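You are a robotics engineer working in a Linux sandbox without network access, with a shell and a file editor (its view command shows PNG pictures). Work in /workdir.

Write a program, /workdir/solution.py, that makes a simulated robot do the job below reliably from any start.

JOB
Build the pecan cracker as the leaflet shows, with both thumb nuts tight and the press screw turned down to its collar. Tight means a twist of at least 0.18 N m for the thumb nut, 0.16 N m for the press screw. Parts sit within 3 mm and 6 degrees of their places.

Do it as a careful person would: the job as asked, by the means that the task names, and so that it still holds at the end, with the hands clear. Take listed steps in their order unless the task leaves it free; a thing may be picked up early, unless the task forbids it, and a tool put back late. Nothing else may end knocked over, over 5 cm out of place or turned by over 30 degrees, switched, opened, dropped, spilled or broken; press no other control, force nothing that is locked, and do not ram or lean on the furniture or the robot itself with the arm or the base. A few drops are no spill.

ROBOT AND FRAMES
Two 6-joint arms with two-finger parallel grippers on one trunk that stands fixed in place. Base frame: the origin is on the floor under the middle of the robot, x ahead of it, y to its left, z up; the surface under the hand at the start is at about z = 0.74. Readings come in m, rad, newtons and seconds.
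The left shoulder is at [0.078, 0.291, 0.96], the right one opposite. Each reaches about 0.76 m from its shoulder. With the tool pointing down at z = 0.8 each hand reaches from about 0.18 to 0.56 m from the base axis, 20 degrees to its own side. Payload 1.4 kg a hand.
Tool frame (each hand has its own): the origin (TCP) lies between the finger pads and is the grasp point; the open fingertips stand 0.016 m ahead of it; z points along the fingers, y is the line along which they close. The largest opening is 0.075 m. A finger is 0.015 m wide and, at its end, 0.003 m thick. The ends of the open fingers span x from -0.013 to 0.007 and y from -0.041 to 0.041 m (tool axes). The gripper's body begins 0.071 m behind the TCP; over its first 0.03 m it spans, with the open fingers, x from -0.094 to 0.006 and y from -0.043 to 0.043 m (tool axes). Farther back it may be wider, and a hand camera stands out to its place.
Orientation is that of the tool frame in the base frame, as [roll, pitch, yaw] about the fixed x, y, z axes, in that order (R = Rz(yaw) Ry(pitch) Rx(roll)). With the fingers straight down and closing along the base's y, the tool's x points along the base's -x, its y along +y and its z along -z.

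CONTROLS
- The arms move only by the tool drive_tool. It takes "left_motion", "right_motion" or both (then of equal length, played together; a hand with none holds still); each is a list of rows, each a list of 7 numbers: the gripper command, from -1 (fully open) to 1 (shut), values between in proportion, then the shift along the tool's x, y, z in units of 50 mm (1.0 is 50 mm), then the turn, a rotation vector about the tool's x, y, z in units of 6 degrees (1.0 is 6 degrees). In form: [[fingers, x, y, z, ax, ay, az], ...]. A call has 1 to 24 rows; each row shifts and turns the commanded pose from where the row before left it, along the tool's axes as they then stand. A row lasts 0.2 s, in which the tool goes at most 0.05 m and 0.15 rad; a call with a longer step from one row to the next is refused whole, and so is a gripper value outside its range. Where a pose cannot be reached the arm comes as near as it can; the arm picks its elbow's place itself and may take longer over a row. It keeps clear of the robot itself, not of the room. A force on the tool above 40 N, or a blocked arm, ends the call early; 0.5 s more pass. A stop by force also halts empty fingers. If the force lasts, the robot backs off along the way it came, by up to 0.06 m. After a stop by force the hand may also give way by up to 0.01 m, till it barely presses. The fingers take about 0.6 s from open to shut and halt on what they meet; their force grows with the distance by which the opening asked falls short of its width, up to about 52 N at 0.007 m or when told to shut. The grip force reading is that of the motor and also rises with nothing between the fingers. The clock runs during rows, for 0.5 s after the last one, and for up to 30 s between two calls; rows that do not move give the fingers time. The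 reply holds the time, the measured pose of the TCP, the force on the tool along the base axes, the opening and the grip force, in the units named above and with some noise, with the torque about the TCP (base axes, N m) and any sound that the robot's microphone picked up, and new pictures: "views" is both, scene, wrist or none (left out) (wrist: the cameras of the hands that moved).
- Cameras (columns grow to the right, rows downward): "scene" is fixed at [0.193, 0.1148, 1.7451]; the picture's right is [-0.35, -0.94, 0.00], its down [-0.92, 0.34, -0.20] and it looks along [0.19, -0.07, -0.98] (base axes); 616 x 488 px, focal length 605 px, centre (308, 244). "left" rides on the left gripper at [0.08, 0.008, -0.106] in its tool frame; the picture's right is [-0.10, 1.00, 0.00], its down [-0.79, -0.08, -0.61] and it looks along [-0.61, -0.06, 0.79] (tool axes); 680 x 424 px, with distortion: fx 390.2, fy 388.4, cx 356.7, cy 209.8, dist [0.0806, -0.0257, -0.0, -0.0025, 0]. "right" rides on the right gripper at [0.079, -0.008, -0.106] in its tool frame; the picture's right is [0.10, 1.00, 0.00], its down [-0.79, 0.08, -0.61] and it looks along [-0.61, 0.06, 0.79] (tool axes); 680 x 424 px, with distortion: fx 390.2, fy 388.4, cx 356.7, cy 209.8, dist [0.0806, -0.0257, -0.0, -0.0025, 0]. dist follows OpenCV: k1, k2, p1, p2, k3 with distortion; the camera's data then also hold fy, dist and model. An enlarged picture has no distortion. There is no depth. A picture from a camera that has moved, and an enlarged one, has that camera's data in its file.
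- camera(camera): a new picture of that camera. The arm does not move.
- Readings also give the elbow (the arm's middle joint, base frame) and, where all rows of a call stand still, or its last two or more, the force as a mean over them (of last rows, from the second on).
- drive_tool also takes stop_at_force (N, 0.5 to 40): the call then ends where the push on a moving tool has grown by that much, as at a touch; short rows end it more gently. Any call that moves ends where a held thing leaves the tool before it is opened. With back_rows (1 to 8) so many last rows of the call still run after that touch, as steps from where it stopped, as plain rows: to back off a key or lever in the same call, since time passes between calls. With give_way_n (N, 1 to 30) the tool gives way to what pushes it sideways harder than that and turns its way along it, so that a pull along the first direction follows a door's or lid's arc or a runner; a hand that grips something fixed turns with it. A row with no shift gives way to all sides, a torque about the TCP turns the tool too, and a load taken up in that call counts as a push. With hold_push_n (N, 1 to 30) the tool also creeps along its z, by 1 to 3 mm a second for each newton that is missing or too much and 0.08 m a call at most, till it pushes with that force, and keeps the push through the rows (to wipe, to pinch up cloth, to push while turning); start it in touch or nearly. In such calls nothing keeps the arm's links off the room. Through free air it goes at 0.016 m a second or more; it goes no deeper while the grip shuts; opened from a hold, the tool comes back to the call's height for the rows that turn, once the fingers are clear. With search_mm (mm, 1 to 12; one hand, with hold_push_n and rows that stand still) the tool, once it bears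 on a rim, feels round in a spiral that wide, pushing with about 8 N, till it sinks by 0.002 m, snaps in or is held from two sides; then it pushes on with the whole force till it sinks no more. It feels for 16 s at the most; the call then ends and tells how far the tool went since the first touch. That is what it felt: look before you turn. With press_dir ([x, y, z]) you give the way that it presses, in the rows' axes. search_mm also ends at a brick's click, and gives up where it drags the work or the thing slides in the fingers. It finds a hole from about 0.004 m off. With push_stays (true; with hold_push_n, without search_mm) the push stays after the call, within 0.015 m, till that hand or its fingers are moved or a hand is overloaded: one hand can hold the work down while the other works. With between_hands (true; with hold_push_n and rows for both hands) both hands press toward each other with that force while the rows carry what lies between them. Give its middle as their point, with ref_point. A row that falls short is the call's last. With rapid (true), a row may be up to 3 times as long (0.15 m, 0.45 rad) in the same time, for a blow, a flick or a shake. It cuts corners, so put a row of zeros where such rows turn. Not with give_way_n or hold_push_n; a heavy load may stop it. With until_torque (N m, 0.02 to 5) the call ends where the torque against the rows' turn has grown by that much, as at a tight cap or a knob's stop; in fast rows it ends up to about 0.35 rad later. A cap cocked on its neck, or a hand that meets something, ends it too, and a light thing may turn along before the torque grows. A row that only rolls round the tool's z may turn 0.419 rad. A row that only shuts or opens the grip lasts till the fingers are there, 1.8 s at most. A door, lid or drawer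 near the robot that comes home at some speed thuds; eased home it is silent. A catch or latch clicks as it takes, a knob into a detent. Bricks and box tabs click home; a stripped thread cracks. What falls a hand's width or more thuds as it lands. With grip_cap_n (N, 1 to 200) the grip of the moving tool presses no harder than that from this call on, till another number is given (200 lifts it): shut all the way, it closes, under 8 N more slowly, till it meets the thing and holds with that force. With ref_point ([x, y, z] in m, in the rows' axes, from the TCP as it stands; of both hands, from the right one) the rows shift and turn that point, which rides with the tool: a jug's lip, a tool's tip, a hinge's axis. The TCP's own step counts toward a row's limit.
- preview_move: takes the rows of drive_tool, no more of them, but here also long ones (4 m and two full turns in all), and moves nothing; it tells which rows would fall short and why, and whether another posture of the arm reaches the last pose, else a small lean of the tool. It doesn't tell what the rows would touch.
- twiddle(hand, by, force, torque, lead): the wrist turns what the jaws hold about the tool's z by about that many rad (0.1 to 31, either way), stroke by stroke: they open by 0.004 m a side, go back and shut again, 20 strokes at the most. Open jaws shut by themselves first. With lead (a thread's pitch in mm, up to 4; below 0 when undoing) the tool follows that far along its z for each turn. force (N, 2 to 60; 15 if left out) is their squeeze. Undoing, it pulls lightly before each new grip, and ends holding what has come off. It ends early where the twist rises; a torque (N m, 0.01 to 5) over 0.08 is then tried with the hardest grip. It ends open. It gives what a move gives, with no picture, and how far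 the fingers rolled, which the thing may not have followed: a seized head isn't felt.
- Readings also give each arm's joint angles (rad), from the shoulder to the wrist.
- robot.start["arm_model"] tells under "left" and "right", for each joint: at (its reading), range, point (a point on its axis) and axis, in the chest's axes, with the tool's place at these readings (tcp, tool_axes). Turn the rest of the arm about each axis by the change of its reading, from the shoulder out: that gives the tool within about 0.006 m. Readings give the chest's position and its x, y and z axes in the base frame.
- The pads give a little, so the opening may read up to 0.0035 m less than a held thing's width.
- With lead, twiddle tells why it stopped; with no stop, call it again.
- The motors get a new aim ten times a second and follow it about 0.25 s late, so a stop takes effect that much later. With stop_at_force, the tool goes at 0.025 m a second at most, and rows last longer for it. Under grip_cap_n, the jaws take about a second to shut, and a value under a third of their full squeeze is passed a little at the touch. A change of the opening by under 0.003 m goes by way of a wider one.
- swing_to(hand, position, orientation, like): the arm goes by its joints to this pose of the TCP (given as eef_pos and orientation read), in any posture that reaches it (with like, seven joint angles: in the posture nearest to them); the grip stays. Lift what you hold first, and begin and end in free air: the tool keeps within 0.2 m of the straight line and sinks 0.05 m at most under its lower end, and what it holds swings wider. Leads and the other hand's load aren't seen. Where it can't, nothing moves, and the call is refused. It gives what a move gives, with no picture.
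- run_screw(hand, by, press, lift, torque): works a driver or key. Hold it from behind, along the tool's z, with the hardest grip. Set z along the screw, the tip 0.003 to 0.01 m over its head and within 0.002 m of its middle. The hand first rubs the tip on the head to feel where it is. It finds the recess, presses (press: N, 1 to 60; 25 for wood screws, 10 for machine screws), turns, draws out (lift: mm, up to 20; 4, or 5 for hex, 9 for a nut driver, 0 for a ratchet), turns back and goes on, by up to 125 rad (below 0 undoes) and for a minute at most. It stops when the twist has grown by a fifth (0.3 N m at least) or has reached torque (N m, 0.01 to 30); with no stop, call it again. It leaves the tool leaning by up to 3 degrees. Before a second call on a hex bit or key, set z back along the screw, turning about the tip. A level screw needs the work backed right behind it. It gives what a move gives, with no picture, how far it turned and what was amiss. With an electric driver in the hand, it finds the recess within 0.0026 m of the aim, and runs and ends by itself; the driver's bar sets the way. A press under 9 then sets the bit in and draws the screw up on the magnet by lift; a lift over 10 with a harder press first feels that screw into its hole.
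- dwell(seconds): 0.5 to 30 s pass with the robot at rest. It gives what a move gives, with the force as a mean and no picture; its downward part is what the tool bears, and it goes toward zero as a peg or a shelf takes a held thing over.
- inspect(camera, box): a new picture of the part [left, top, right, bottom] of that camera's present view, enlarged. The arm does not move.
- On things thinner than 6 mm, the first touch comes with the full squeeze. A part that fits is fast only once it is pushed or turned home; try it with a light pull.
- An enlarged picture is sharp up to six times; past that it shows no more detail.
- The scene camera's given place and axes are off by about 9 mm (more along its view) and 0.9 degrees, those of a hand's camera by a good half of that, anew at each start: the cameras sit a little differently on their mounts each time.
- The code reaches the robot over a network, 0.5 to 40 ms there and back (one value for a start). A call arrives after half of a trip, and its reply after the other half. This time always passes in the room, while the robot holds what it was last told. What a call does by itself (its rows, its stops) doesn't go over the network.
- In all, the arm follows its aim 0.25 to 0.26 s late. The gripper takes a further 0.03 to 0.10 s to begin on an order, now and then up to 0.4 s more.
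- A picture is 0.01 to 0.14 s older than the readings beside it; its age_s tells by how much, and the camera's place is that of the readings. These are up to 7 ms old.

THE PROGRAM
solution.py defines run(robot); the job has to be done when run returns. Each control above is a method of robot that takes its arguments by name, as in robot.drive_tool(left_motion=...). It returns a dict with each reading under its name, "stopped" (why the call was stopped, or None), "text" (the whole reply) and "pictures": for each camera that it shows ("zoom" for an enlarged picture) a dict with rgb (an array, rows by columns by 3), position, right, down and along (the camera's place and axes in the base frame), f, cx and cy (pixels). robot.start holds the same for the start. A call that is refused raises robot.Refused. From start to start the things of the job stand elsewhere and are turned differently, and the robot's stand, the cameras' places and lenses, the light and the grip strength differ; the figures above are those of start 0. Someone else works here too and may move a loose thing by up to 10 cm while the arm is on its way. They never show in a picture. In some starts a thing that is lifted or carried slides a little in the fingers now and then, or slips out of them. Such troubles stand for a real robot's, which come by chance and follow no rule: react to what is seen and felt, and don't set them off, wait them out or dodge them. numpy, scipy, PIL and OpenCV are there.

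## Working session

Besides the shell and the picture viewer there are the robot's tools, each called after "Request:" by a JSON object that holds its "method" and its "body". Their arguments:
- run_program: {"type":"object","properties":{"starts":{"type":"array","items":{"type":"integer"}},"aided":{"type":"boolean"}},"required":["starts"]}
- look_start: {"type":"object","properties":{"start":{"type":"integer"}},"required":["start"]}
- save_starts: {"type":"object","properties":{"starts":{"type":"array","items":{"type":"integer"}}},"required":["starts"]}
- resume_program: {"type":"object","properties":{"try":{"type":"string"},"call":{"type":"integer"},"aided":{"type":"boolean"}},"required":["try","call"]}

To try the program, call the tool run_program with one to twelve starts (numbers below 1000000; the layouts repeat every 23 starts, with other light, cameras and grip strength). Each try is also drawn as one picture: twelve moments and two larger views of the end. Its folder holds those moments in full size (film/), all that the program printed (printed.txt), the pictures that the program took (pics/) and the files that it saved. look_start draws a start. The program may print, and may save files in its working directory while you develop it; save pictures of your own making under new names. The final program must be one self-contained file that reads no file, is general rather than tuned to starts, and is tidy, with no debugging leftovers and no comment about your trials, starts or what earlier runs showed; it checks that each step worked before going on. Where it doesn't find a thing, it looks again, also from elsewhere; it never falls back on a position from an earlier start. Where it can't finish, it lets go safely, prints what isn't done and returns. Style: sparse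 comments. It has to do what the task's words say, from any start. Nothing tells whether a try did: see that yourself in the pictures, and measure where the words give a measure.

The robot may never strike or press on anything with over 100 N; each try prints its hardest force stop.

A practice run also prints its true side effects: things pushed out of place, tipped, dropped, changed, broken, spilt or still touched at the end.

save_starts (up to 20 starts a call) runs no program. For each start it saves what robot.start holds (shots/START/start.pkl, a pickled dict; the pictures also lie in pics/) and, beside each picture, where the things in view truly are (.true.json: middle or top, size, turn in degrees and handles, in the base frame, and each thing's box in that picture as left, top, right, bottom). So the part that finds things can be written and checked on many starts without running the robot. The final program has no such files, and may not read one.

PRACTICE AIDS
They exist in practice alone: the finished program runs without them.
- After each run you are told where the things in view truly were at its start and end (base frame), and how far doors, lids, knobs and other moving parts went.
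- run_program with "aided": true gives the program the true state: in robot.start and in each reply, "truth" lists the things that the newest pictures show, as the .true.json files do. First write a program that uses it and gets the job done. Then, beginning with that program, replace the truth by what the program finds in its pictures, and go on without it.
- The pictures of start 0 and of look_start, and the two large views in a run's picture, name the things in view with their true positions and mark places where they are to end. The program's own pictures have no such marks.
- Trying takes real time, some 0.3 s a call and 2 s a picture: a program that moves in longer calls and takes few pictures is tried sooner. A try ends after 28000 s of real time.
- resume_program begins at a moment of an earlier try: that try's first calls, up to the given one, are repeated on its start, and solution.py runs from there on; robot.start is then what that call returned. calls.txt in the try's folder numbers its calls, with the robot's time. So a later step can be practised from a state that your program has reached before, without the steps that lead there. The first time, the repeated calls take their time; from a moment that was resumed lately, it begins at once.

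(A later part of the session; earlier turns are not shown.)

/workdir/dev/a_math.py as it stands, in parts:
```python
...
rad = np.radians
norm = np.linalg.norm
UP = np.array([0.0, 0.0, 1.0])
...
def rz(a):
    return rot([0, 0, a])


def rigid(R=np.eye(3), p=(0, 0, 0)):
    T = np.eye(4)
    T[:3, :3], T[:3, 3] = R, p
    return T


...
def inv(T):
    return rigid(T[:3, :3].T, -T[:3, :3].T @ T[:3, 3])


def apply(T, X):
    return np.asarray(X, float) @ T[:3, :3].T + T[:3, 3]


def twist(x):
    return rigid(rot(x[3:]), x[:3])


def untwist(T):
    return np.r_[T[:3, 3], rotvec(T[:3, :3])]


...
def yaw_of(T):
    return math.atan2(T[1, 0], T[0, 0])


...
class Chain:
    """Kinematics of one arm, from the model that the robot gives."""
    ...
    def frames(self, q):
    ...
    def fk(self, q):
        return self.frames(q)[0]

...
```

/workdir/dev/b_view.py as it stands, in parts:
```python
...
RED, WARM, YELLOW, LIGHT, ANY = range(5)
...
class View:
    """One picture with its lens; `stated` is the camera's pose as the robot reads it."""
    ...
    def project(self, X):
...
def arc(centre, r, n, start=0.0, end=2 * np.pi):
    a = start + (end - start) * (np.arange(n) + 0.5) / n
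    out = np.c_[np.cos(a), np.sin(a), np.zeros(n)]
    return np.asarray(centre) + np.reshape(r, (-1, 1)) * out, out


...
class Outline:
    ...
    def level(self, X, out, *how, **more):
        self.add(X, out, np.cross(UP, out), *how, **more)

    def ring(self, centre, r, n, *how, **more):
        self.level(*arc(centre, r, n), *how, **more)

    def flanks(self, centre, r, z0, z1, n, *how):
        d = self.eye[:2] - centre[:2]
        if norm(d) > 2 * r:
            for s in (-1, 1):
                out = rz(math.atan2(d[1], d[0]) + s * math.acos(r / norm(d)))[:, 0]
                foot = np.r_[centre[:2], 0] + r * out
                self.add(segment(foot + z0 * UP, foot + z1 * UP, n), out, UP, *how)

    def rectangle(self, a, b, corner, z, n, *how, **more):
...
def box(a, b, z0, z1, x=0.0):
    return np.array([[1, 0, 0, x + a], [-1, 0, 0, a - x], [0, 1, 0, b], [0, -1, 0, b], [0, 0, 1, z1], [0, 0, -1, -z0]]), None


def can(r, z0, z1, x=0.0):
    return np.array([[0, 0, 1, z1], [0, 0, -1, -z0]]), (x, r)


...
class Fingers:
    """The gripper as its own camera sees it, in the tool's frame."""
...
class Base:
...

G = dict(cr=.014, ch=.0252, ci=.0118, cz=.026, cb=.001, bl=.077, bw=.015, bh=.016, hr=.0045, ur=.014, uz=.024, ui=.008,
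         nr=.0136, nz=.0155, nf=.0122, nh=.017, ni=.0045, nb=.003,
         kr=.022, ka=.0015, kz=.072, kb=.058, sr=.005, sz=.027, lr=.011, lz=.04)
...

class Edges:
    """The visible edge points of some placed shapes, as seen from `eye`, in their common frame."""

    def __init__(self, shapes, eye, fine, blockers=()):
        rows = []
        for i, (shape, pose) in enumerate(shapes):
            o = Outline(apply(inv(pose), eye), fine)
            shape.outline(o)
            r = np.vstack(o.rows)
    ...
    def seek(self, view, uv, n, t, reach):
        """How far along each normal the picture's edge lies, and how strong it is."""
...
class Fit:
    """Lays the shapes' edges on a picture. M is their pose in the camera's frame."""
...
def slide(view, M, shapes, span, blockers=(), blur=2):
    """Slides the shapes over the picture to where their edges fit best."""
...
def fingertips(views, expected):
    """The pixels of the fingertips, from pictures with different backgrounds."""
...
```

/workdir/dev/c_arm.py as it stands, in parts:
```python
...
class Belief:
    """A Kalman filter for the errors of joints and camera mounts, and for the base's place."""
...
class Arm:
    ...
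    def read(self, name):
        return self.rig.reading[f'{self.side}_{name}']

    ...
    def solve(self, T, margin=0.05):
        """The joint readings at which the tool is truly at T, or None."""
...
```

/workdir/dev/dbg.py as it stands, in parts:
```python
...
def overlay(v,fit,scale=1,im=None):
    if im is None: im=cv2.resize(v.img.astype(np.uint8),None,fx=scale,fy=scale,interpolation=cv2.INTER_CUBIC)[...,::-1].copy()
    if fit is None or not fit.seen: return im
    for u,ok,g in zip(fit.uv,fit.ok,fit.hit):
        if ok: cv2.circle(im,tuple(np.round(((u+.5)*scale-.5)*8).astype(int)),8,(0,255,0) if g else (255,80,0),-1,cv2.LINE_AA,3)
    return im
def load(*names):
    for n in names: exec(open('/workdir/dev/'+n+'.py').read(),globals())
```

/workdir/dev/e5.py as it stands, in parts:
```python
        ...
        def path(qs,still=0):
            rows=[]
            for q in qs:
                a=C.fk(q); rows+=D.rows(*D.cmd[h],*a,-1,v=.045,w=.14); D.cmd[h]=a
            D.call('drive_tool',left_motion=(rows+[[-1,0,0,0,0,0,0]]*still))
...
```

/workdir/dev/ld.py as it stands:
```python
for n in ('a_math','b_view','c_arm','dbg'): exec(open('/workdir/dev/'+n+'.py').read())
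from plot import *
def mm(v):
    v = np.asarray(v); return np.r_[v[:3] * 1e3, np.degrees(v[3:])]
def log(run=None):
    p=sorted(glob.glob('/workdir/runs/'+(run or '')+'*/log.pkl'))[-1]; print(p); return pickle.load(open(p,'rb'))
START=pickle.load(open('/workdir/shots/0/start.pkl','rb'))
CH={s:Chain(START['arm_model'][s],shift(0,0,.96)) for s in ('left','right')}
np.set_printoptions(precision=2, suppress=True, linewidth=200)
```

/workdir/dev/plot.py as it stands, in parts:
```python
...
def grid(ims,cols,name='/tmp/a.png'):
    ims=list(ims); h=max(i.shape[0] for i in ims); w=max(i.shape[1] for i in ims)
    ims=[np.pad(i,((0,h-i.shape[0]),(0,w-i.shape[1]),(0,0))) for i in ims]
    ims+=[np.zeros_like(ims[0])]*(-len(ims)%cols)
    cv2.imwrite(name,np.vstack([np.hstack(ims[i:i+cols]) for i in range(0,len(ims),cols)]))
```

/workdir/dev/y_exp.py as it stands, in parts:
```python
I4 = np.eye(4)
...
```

View /tmp/a.png

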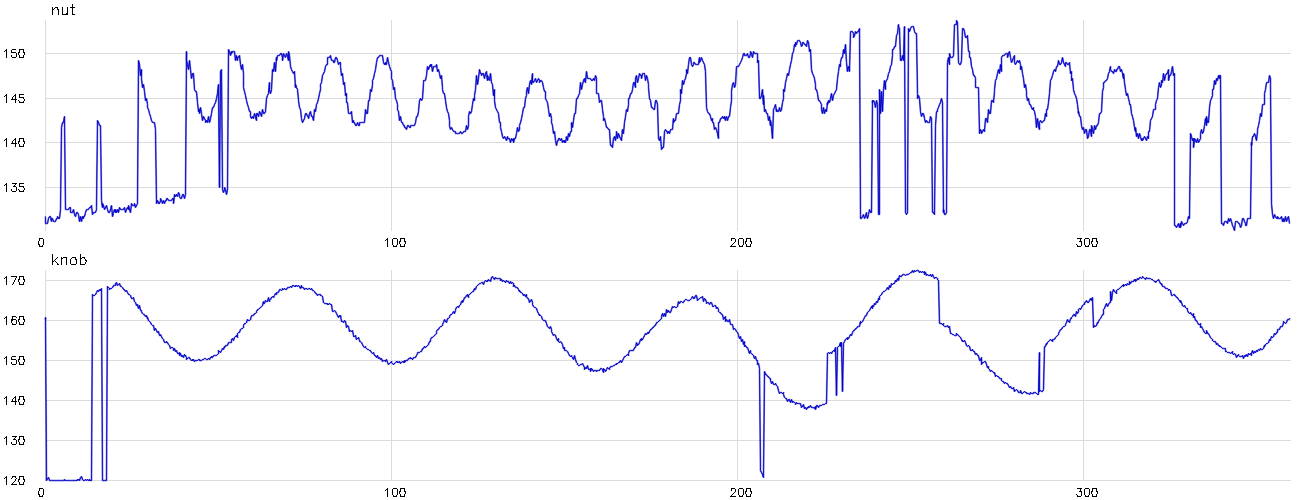

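```bash
cd /workdir/dev; python3 - <<'E'
s=open('b_view.py').read()
s=s.replace('''    def flanks(self''','''    def lobed(self, r, swell, lobes, low, high, n, *how):
        """The silhouette of an upright prism with a wavy rim."""
        a = 2 * np.pi * (np.arange(n) + 0.5) / n
        r, slope = r + swell * np.cos(lobes * a), -lobes * swell * np.sin(lobes * a)
        X, radial = arc(np.zeros(3), r, n)
        out = radial * r[:, None] - np.cross(UP, radial) * slope[:, None]
        out /= norm(out, axis=1, keepdims=True)
        sight = (self.eye - X) / norm(self.eye - X, axis=1, keepdims=True)
        for z, side in ((low, 1), (high, -1)):
            clear = (side * np.sum(sight * out, 1) > -0.03) & (side * np.sum(sight * radial, 1) > -0.03)
            self.level(X[clear] + z * UP, out[clear], *how)

    def flanks(self''')
a=s.index('G = dict'); b=s.index('class Edges')
s=s[:a]+'''G = dict(cr=.014, ch=.025, ci=.0112, cz=.026, cb=.001, co=.013, bl=.077, bw=.015, bh=.016, hr=.0047, ur=.014, uz=.024, ui=.008, bb=0,
         nr=.01365, na=.00035, nz=.016, nf=.0123, nh=.017, ni=.0045, nb=.003, nj=.005,
         kr=.022, ka=.00145, kz=.072, kb=.058, sr=.005, s0=.001, lr=.011, lz=.038)


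class Cup:
    name, radius, height, period = 'anvil cup', 0.014, 0.026, None
    solids = [can(0.014, 0, 0.0255)]

    @staticmethod
    def outline(o):
        o.ring(G['ch'] * UP, G['cr'], 48, YELLOW, -1, side=-1)
        o.ring(G['cb'] * UP, G['cr'], 48, YELLOW, -1, side=1)
        o.flanks(np.zeros(3), G['cr'], 0.002, 0.024, 12, YELLOW, -1)
        if o.fine:
            o.ring(G['cz'] * UP, G['ci'], 48, ANY, 0)


class Bridge:
    name, radius, height, period = 'bridge', 0.078, 0.024, np.pi
    BAR = 0.016
    solids = [box(0.077, 0.015, 0, BAR), can(0.014, BAR, 0.024)]

    @staticmethod
    def outline(o):
        o.rectangle(G['bl'], G['bw'], 0, G['bh'], 36, RED, -1, side=-1)
        o.rectangle(G['bl'], G['bw'], 0, G['bb'], 36, RED, -1, 0.5, side=1)
        o.ring(G['uz'] * UP, G['ur'], 36, YELLOW, -1, side=-1)
        for x in (-Base.POST, Base.POST):
            o.ring([x, 0, G['bh']], G['hr'], 20, LIGHT, 1)
        if o.fine:
            o.rectangle(G['bl'], G['bw'], 0, G['bh'], 36, ANY, 0, 0.7, side=1)
            o.ring(G['uz'] * UP, G['ur'], 36, ANY, 0, side=1)
            o.ring(G['uz'] * UP, G['ui'], 28, ANY, 0, 0.7)


class Nut:
    name, radius, height, period = 'thumb nut', 0.014, 0.017, np.pi / 12
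    solids = [can(0.0132, 0.003, 0.016)]

    @staticmethod
    def outline(o):
        o.lobed(G['nr'], G['na'], 24, G['nb'], G['nz'], 144, YELLOW, -1)
        if o.fine:
            o.ring(G['nh'] * UP, G['ni'], 28, ANY, 0, 0.5)
            o.ring(G['nh'] * UP, G['nf'], 48, ANY, 0, 0.5)


class Screw:
    name, radius, height, period = 'press screw', 0.0235, 0.075, np.pi / 3
    solids = [can(0.0205, 0.058, 0.072), can(0.011, 0.038, 0.058), can(0.005, 0, 0.038)]

    @staticmethod
    def outline(o):
        o.lobed(G['kr'], G['ka'], 6, G['kb'], G['kz'], 96, LIGHT, 1)
        if o.fine:
            o.flanks(np.zeros(3), G['sr'], 0.002, 0.026, 12, ANY, 0, 0.7)
            o.ring(G['s0'] * UP, G['sr'], 16, ANY, 0, 0.5, side=1)
            o.ring(G['lz'] * UP, G['lr'], 32, ANY, 0, 0.5, side=1)


'''+s[b:]
open('b_view.py','w').write(s)
E
cat > t20.py <<'E'
exec(open('ld.py').read()); import sys
SH={s.name:s for s in (Cup,Nut,Bridge,Screw)}; I4=np.eye(4)
data=[]
for run in sys.argv[2:]:
  for i,l in enumerate(L:=log(run)):
    if 'fit' in l and sys.argv[1] in l['fit'][0]:
        side=l['kw']['camera']; a=l['arms'][side]
        v=View(l['pics']['zoom']); v.blockers=[(Fingers(l['r'][side+'_gripper_width']),inv(a['cam'])@a['pose'])]
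        data.append(dict(v=v,M=l['fit'][1],sh=SH[l['fit'][0]],cam=a['cam'],i=i))
sp=[.01,.01,.01,.006,.006,.1]
for d in data:
    sh=d['sh']; S=[(sh,I4)]; d['P']=d['M']
    n=6 if sh is Nut else 1
    fs=[Fit(d['v'],d['M']@rigid(rz(k*(sh.period or 0)/n)),S,sp,(14,10,6,4,3,3)) for k in range(n)]
    d['f']=max(fs,key=lambda f:f.score); d['P']=d['f'].M
names={'cup':['ch','ci','cz','cb'],'nut':['na','nz','nf','ni','nb'],'bridge':['bw','hr','ur','uz','ui','bb'],'screw':['ka','kb','sr','s0','lr','lz']}[sys.argv[1]]
for rep in range(8):
    A=np.zeros((len(names),)*2); b=np.zeros(len(names))
    for d in data:
        v=d['v']; S=[(d['sh'],I4)]; f0=Fit(v,d['f'].M,S,sp,(6,3,3) if rep<4 else (3,3),prior=d['P']); f=d['f']=Fit(v,f0.M,S,sp,(3,),prior=d['P'])
        if f.score<.3: continue
        E=f.edges; u=v.project(apply(f.M,E.X)); Js=[]; near=[(s,inv(f0.M)@p) for s,p in v.blockers]
        for k in names:
            G[k]+=1e-8; E2=Edges(S,inv(f0.M)[:3,3],True,near); G[k]-=1e-8
            if len(E2.X)!=len(E.X): break
            Js.append(np.sum((v.project(apply(f.M,E2.X))-u)*f.n,1)/1e-8)
        else:
            Js=np.array(Js).T; Jp=np.stack([np.sum((v.project(apply(f.M@twist(e),E.X))-u)*f.n,1)/1e-5 for e in np.eye(6)*1e-5],1)
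            off,st=E.seek(v,u,f.n,np.c_[f.n[:,1],-f.n[:,0]],6 if rep<4 else 3)
            w=np.sqrt(f.ok*E.weight*np.clip(st/.04,0,1)/(1+(off/(4 if rep<4 else 1))**2))[:,None]; Js*=w; Jp*=w; r=off*w[:,0]
            Js=np.vstack([Js,np.zeros((6,len(names)))]); Jp=np.vstack([Jp,np.diag(1/np.array(sp))]); r=np.r_[r,np.zeros(6)]
            Js-=Jp@np.linalg.lstsq(Jp,Js,rcond=None)[0]; A+=Js.T@Js; b+=Js.T@r
    x=np.linalg.solve(A+1e6*np.eye(len(names)),b)
    for k,e in zip(names,x): G[k]+=e
    print({k:round(float(G[k])*1e3,2) for k in names},np.array([d['f'].score for d in data]))
for d in data: T=d['cam']@d['f'].M; print(d['i'],T[:3,3]*1e3,np.degrees(T[:2,2]),round(d['f'].score,2))
grid([cv2.resize(overlay(d['v'],d['f']),None,fx=.75,fy=.75,interpolation=cv2.INTER_AREA) for d in data if d['f'].score>.2][:9],3)
E
python3 t20.py nut 010
```

```text
/workdir/runs/010_start9/log.pkl
{'na': 0.33, 'nz': 15.9, 'nf': 12.27, 'ni': 4.48, 'nb': 3.5} [0.64 0.73 0.54 0.58 0.48 0.1  0.65 0.55 0.04 0.05]
{'na': 0.34, 'nz': 15.87, 'nf': 12.31, 'ni': 4.44, 'nb': 3.75} [0.69 0.75 0.57 0.59 0.52 0.1  0.71 0.63 0.07 0.05]
{'na': 0.34, 'nz': 15.87, 'nf': 12.35, 'ni': 4.4, 'nb': 3.9} [0.75 0.77 0.57 0.64 0.62 0.1  0.72 0.6  0.06 0.05]
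{'na': 0.34, 'nz': 15.88, 'nf': 12.38, 'ni': 4.38, 'nb': 3.95} [0.78 0.76 0.67 0.7  0.7  0.09 0.74 0.57 0.06 0.04]
{'na': 0.35, 'nz': 15.97, 'nf': 12.4, 'ni': 4.35, 'nb': 3.88} [0.78 0.79 0.66 0.73 0.72 0.1  0.74 0.6  0.06 0.03]
{'na': 0.35, 'nz': 16.03, 'nf': 12.42, 'ni': 4.35, 'nb': 3.84} [0.83 0.79 0.72 0.76 0.71 0.1  0.74 0.65 0.08 0.04]
{'na': 0.35, 'nz': 16.07, 'nf': 12.43, 'ni': 4.35, 'nb': 3.82} [0.86 0.8  0.72 0.76 0.71 0.09 0.76 0.66 0.08 0.04]
{'na': 0.35, 'nz': 16.09, 'nf': 12.43, 'ni': 4.35, 'nb': 3.82} [0.85 0.8  0.71 0.76 0.71 0.08 0.77 0.65 0.06 0.04]
41 [ 277.35 -155.64  744.17] [-0.12  0.11] 0.85
44 [ 278.6  -154.89  745.09] [0.05 0.03] 0.8
47 [ 277.87 -152.72  743.68] [-0.06  0.15] 0.71
50 [ 278.96 -153.99  742.93] [-0.03 -0.09] 0.76
53 [ 278.14 -154.71  745.25] [-0.07  0.1 ] 0.71
58 [ 403.39 -370.49  744.78] [-0. -0.] 0.08
63 [ 423.43 -356.49  742.5 ] [0.07 0.08] 0.77
68 [ 426.53 -358.14  740.87] [-0.05  0.11] 0.65
73 [ 386.16 -366.02  746.48] [-0.01  0.  ] 0.06
78 [ 414.9  -338.09  744.81] [ 0. -0.] 0.04
```

View /tmp/a.png

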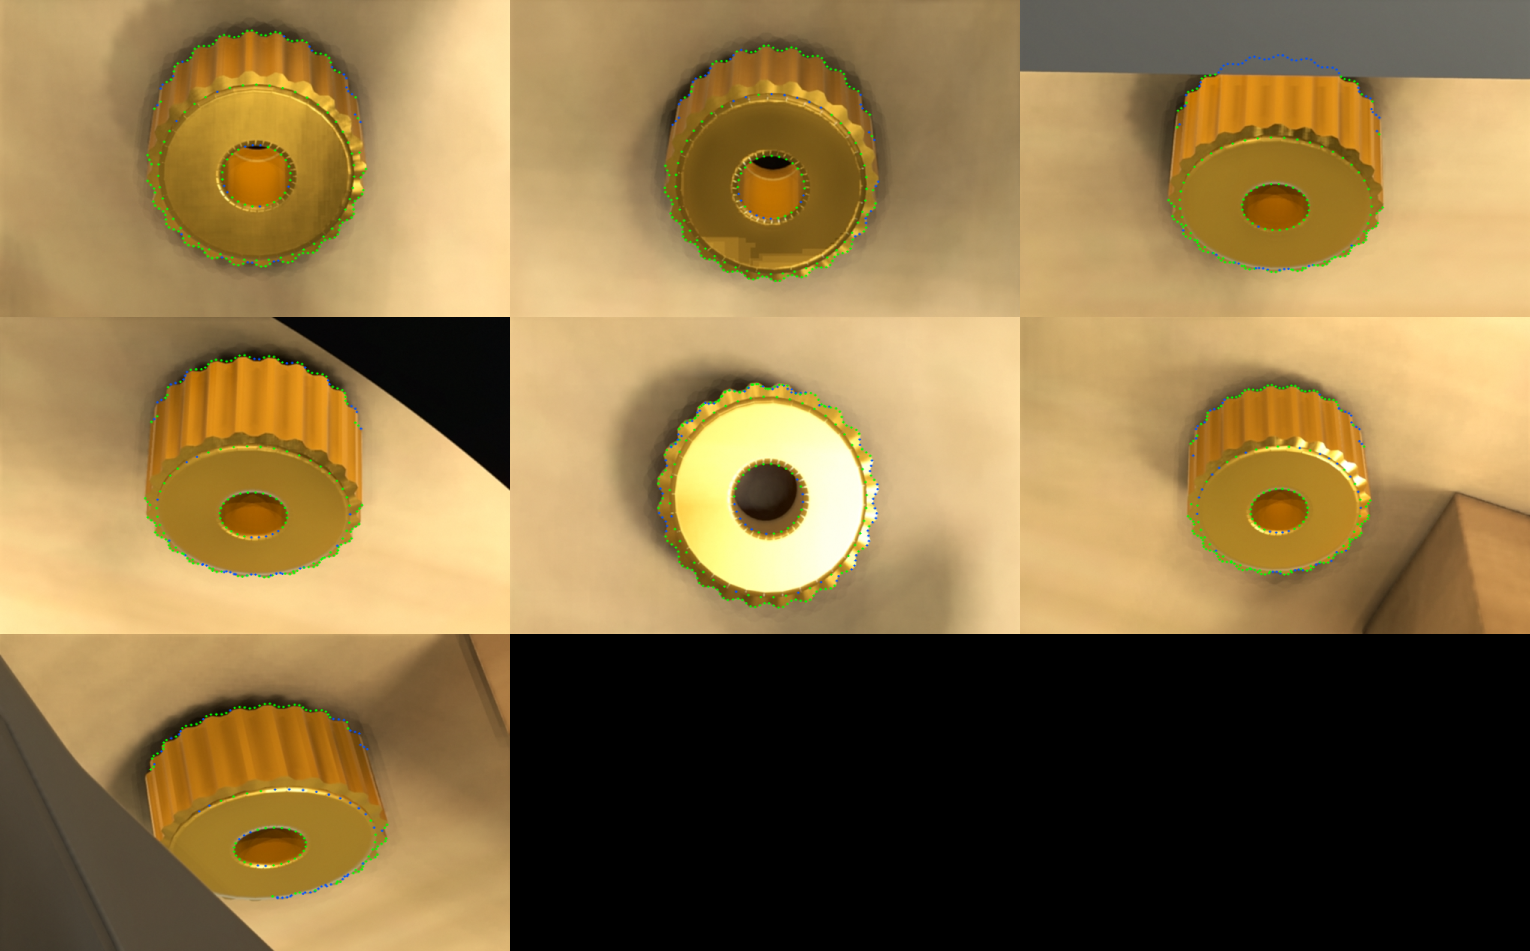

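```bash
cd /workdir/dev; sed -i "s/nz=.016, nf=.0123, nh=.017, ni=.0045, nb=.003,/nz=.0161, nf=.01243, nh=.017, ni=.00435, nb=.00382,/" b_view.py; for p in cup bridge screw; do python3 t20.py $p 010 | tail -7; cp /tmp/a.png /tmp/$p.png; done; python3 -c "
import cv2,numpy as np
cv2.imwrite('/tmp/a.png',np.vstack([cv2.imread('/tmp/%s.png'%p)[:h] for p,h in (('cup',318),('bridge',318),('screw',636))]))"
```

```text
{'ch': 25.45, 'ci': 11.1, 'cz': 26.03, 'cb': 0.55} [0.94 0.88 0.95 0.88 0.23]
{'ch': 25.45, 'ci': 11.1, 'cz': 26.03, 'cb': 0.56} [0.94 0.89 0.95 0.88 0.23]
103 [235.47   4.57 745.57] [0.17 0.17] 0.94
106 [235.21   5.94 744.1 ] [ 0.45 -0.01] 0.89
109 [235.03   4.69 743.13] [0.25 0.15] 0.95
112 [234.39   3.44 742.31] [0.28 0.41] 0.88
115 [231.98   6.41 744.68] [-0.  0.] 0.23
{'bw': 14.85, 'hr': 4.72, 'ur': 14.62, 'uz': 24.12, 'ui': 8.03, 'bb': 0.35} [0.95 0.97 0.96 0.94 0.89]
{'bw': 14.85, 'hr': 4.72, 'ur': 14.62, 'uz': 24.12, 'ui': 8.03, 'bb': 0.34} [0.95 0.97 0.97 0.94 0.89]
120 [273.32 140.3  742.1 ] [ 0.16 -0.13] 0.95
123 [272.5  139.65 741.12] [ 0.22 -0.24] 0.97
126 [272.85 139.97 739.9 ] [ 0.13 -0.28] 0.97
129 [272.94 138.25 737.82] [ 0.14 -0.07] 0.94
132 [272.64 139.64 746.51] [ 0.07 -0.3 ] 0.89
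{'ka': 1.48, 'kb': 59.06, 'sr': 4.9, 's0': 1.7, 'lr': 10.89, 'lz': 40.88} [0.8  0.88 0.51 0.84 0.99]
{'ka': 1.48, 'kb': 59.07, 'sr': 4.9, 's0': 1.8, 'lr': 10.86, 'lz': 40.88} [0.82 0.88 0.54 0.82 0.99]
83 [ 349.48 -245.03  744.49] [ 0.13 -0.01] 0.82
86 [ 351.14 -246.14  746.01] [-0.07  0.27] 0.88
89 [ 351.19 -242.52  745.1 ] [-0.1 -0.2] 0.54
92 [ 351.97 -245.45  743.19] [0.26 0.37] 0.82
97 [ 349.73 -244.42  746.58] [-0.01  0.1 ] 0.99
```

View /tmp/a.png

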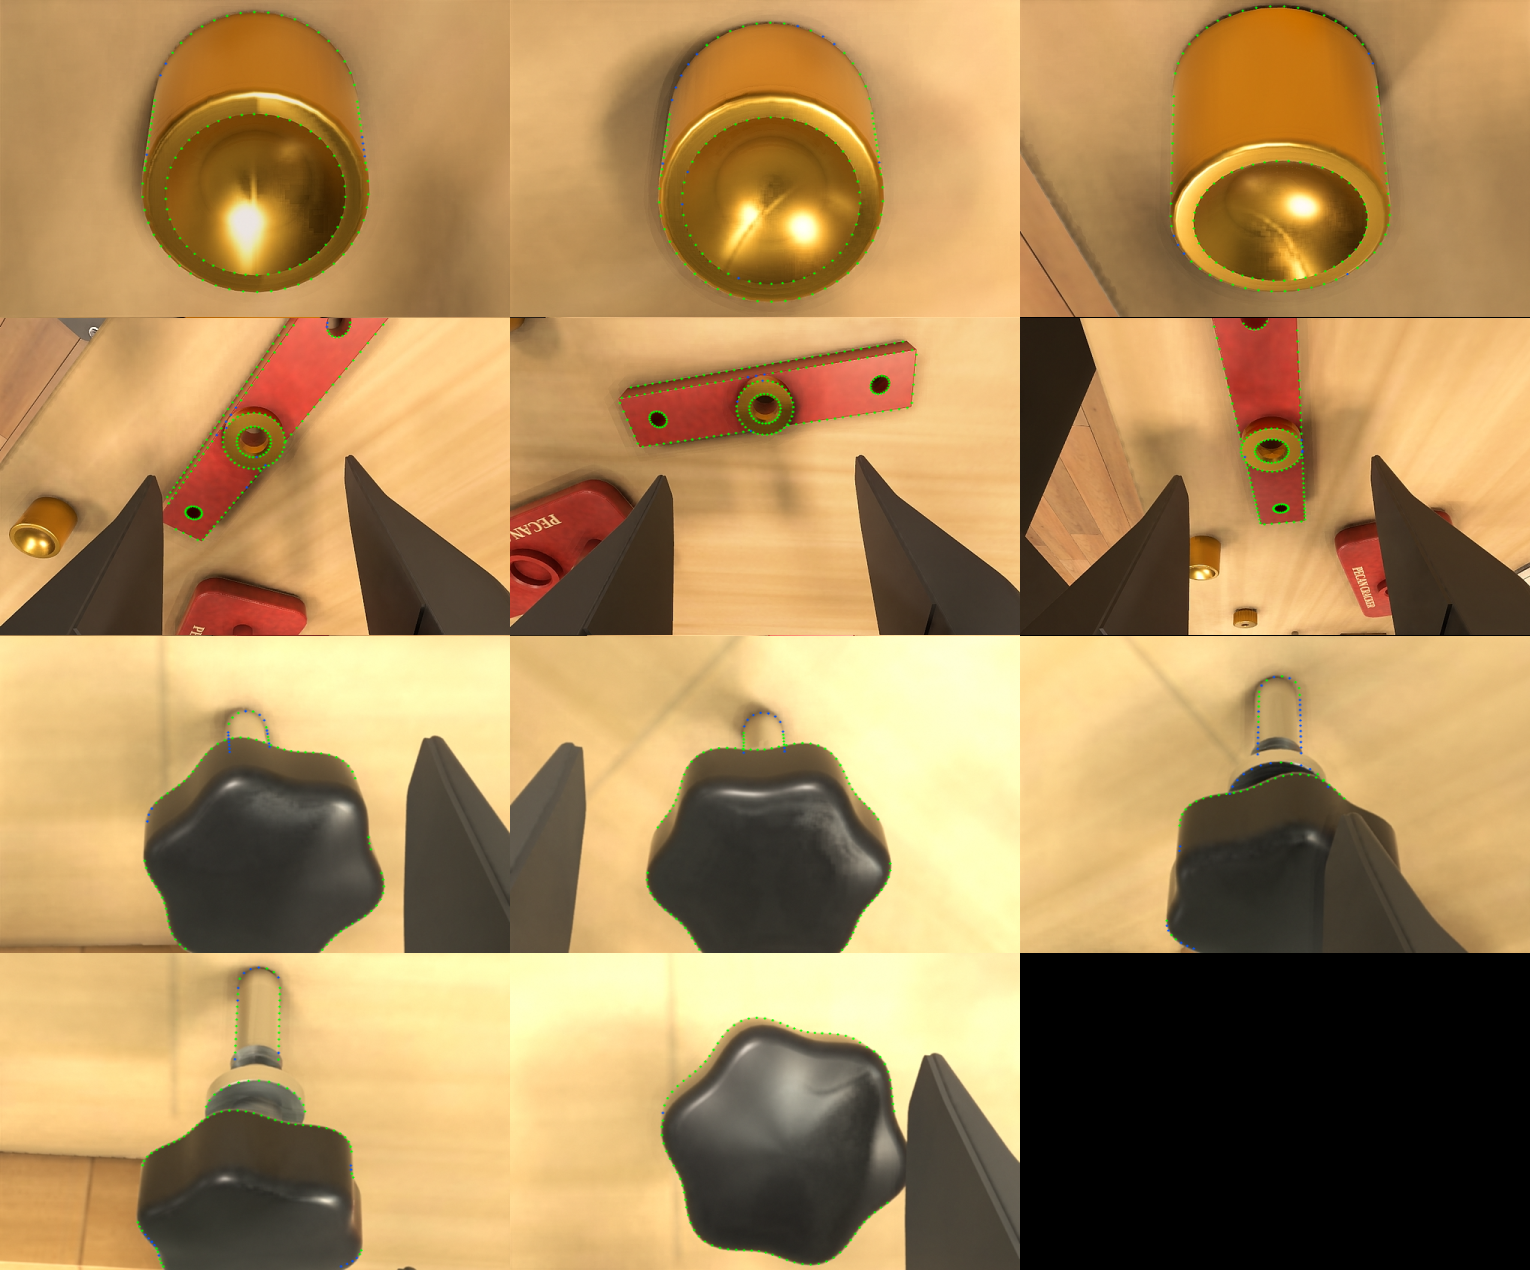

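```bash
cd /workdir/dev; python3 - <<'E'
s=open('b_view.py').read()
s=s.replace("ch=.025, ci=.0112, cz=.026, cb=.001","ch=.02545, ci=.0111, cz=.026, cb=.00055").replace("bw=.015, bh=.016, hr=.0047, ur=.014, uz=.024, ui=.008, bb=0","bw=.01485, bh=.016, hr=.0047, ur=.0146, uz=.0241, ui=.008, bb=.0003")
s=s.replace("ka=.00145, kz=.072, kb=.058, sr=.005, s0=.001, lr=.011, lz=.038","ka=.00148, kz=.072, kb=.059, sr=.0049, s0=.0017, lr=.0109, lz=.0409")
open('b_view.py','w').write(s)
E
cat > t21.py <<'E'
exec(open('ld.py').read()); import os
from scipy.optimize import least_squares
SH={s.name:s for s in (Cup,Nut,Bridge,Screw)}; I4=np.eye(4)
L=log('010'); TR={'anvil cup':[(.235,.005)],'bridge':[(.275,.139)],'thumb nut':[(.276,-.155),(.421,-.357)],'press screw':[(.35,-.244)],'base':[(.413,-.032)]}
if not os.path.exists('/tmp/d21.pkl'):
  data=[]; B=rigid(rz(L[-1]['x'][56]),np.r_[L[-1]['x'][54:56],.745]); views={'left':[],'right':[]}
  for i,l in enumerate(L):
    side=l['kw'].get('camera')
    if side not in ('left','right'): continue
    a=l['arms'][side]; v=View(list(l['pics'].values())[0]); lens=a['mount']@twist(L[-1]['x'][Belief.FIRST[side]:][:6]); v.blockers=[(Fingers(.075),inv(lens))]
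    if 'fit' in l:
        sh=SH[l['fit'][0]]; n=6 if sh is Nut else 1
        f=max([Fit(v,l['fit'][1]@rigid(rz(k*(sh.period or 0)/n)),[(sh,I4)],[.01,.01,.01,.03,.03,.1],(14,10,6,4,3,3)) for k in range(n)],key=lambda f:f.score)
    elif i<38:
        sh=Base; M,_=slide(v,inv(a['cam'])@B,[(sh,I4)],50); f=Fit(v,M,[(sh,I4)],[.01,.01,.01,.05,.05,.05],(14,10,6,4,3,2,2)); views[side].append(v)
    else: continue
    if f.score>.6: data.append(dict(i=i,side=side,name=sh.name,M=f.M,info=f.info,q=a['q'],flank=a['flank'],mount=a['mount'],W=a['cam']@f.M))
  tips={s:(fingertips(vs,vs[0].project(apply(inv(L[0]['arms'][s]['mount']),Fingers.tips(.075)))),vs[0]) for s,vs in views.items()}
  pickle.dump((data,tips),open('/tmp/d21.pkl','wb'))
data,tips=pickle.load(open('/tmp/d21.pkl','rb'))
def grav(C,q):
    T,ax,pt=C.frames(q)
    coms=[None,(pt[1]+pt[2])/2,(pt[2]+pt[3])/2,pt[4],pt[5],apply(T,[-.044,0,-.1])]; m=[0,1.3,1.0,.4,.35,.7]
    return np.array([sum(m[k]*ax[i]@np.cross(coms[k]-pt[i],[0,0,-9.8]) for k in range(max(i,1),6)) for i in range(6)])
for side in ('left','right'):
    C=CH[side]; ds=[d for d in data if d['side']==side]
    for d in ds:
        d['g']=grav(C,d['q']); P=min(TR[d['name']],key=lambda p:norm(p-d['W'][:2,3])); d['P']=np.r_[P,.74]
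        N=np.linalg.inv(d['info']+np.eye(6)*10)+np.diag([.0006]*3+[.002]*3)**2
        k=6 if d['name'] in('base','bridge') else 5; d['Lh']=np.linalg.cholesky(np.linalg.inv(N[:k,:k])).T
    def res(x,mode,raw=False):
        out=[]
        for d in ds:
            q=d['q']+x[6:12]-Belief.PLAY*d['flank']
            if 'g' in mode: q=q+x[12:18]*d['g']
            if 's' in mode: q=q+x[18:24]*(d['q']-Chain.SQUARE)
            W=C.fk(q)@d['mount']@twist(x[:6])@d['M']
            yaw={'base':rad(-64.4)+x[24],'bridge':rad(102)+x[25]}.get(d['name'],yaw_of(W))
            e=untwist(inv(W)@rigid(rz(yaw),d['P']+[0,0,x[26]]))
            out.append(mm(e) if raw else d['Lh']@e[:len(d['Lh'])])
        if raw: return np.array(out)
        t,v=tips[side]
        return np.r_[np.concatenate(out),(v.project(apply(inv(ds[0]['mount']@twist(x[:6])),Fingers.tips(.075)))-t).ravel()/.7,x[:3]/.006,x[3:6]/.012,x[6:12]/.05,x[12:18]/.02,x[18:24]/.03,x[24:26]/.006,x[26]/.004]
    for mode in ('','g','s','gs'):
        s=least_squares(res,np.zeros(27),args=(mode,),x_scale=.001,max_nfev=15); x=s.x
        print(side,mode,len(ds),round(s.cost),'rms',res(x,mode,True).std(0),'off',np.degrees(x[6:12]),'flex',np.degrees(x[12:18]),'scale%',x[18:24]*100,'dz',round(x[26]*1e3,1))
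    print(np.mean([d['g'] for d in ds],0),np.std([d['g'] for d in ds],0))
E
python3 t21.py
```

```text
/workdir/runs/010_start9/log.pkl
left  17 203 rms [0.84 0.76 1.97 0.39 0.49 0.21] off [ 0.37 -0.81  1.32 -1.46  0.82  5.44] flex [ 0.  0.  0. -0. -0. -0.] scale% [ 0.  0. -0. -0.  0. -0.] dz 1.6
left g 17 91 rms [0.53 0.58 1.07 0.24 0.34 0.22] off [ 0.41 -4.01  2.51 -1.97  0.88  5.39] flex [ 0.    0.22 -0.06  0.85  1.23 -0.01] scale% [ 0. -0.  0.  0.  0.  0.] dz 3.9
left s 17 87 rms [0.58 0.61 1.32 0.17 0.32 0.21] off [ 0.11 -2.39  2.4  -0.43  0.86  5.45] flex [ 0. -0. -0. -0. -0. -0.] scale% [ 0.63  0.78 -1.74 -2.37 -0.8   0.18] dz 4.5
left gs 17 80 rms [0.47 0.52 1.17 0.19 0.31 0.21] off [ 0.12 -3.2   2.81 -1.24  0.86  5.38] flex [ 0.    0.11 -0.08  0.62  0.11 -0.01] scale% [ 0.62  0.23 -1.15 -1.36 -0.86  0.2 ] dz 3.9
[0.   8.38 4.65 0.36 0.02 0.  ] [0.   2.05 0.5  0.31 0.07 0.  ]
right  19 105 rms [0.84 1.21 0.97 0.21 0.35 0.09] off [ 0.62 -0.31  0.33 -0.78  0.41 -3.25] flex [ 0. -0.  0. -0. -0.  0.] scale% [ 0. -0.  0.  0.  0.  0.] dz 0.5
right g 19 65 rms [0.59 1.   0.68 0.2  0.3  0.08] off [ 0.57 -1.73  1.05 -0.95  0.34 -3.34] flex [-0.    0.12 -0.1   0.83  0.53  0.  ] scale% [ 0. -0.  0. -0. -0. -0.] dz 0.9
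right s 19 78 rms [0.67 1.02 0.73 0.23 0.29 0.08] off [ 0.56 -0.96  0.66  0.37  0.36 -3.39] flex [ 0. -0. -0. -0.  0.  0.] scale% [ 0.15  0.29 -1.04 -1.81 -0.42 -0.09] dz 2.2
right gs 19 60 rms [0.51 0.94 0.56 0.22 0.34 0.08] off [ 0.52 -1.83  2.49 -1.32  0.34 -3.32] flex [-0.    0.21 -0.37  1.18 -0.23  0.  ] scale% [ 0.16 -2.24 -0.69  0.11 -0.78 -0.1 ] dz 0.2
[ 0.    7.42  4.49  0.23 -0.02 -0.  ] [0.   2.04 0.6  0.32 0.07 0.  ]
```

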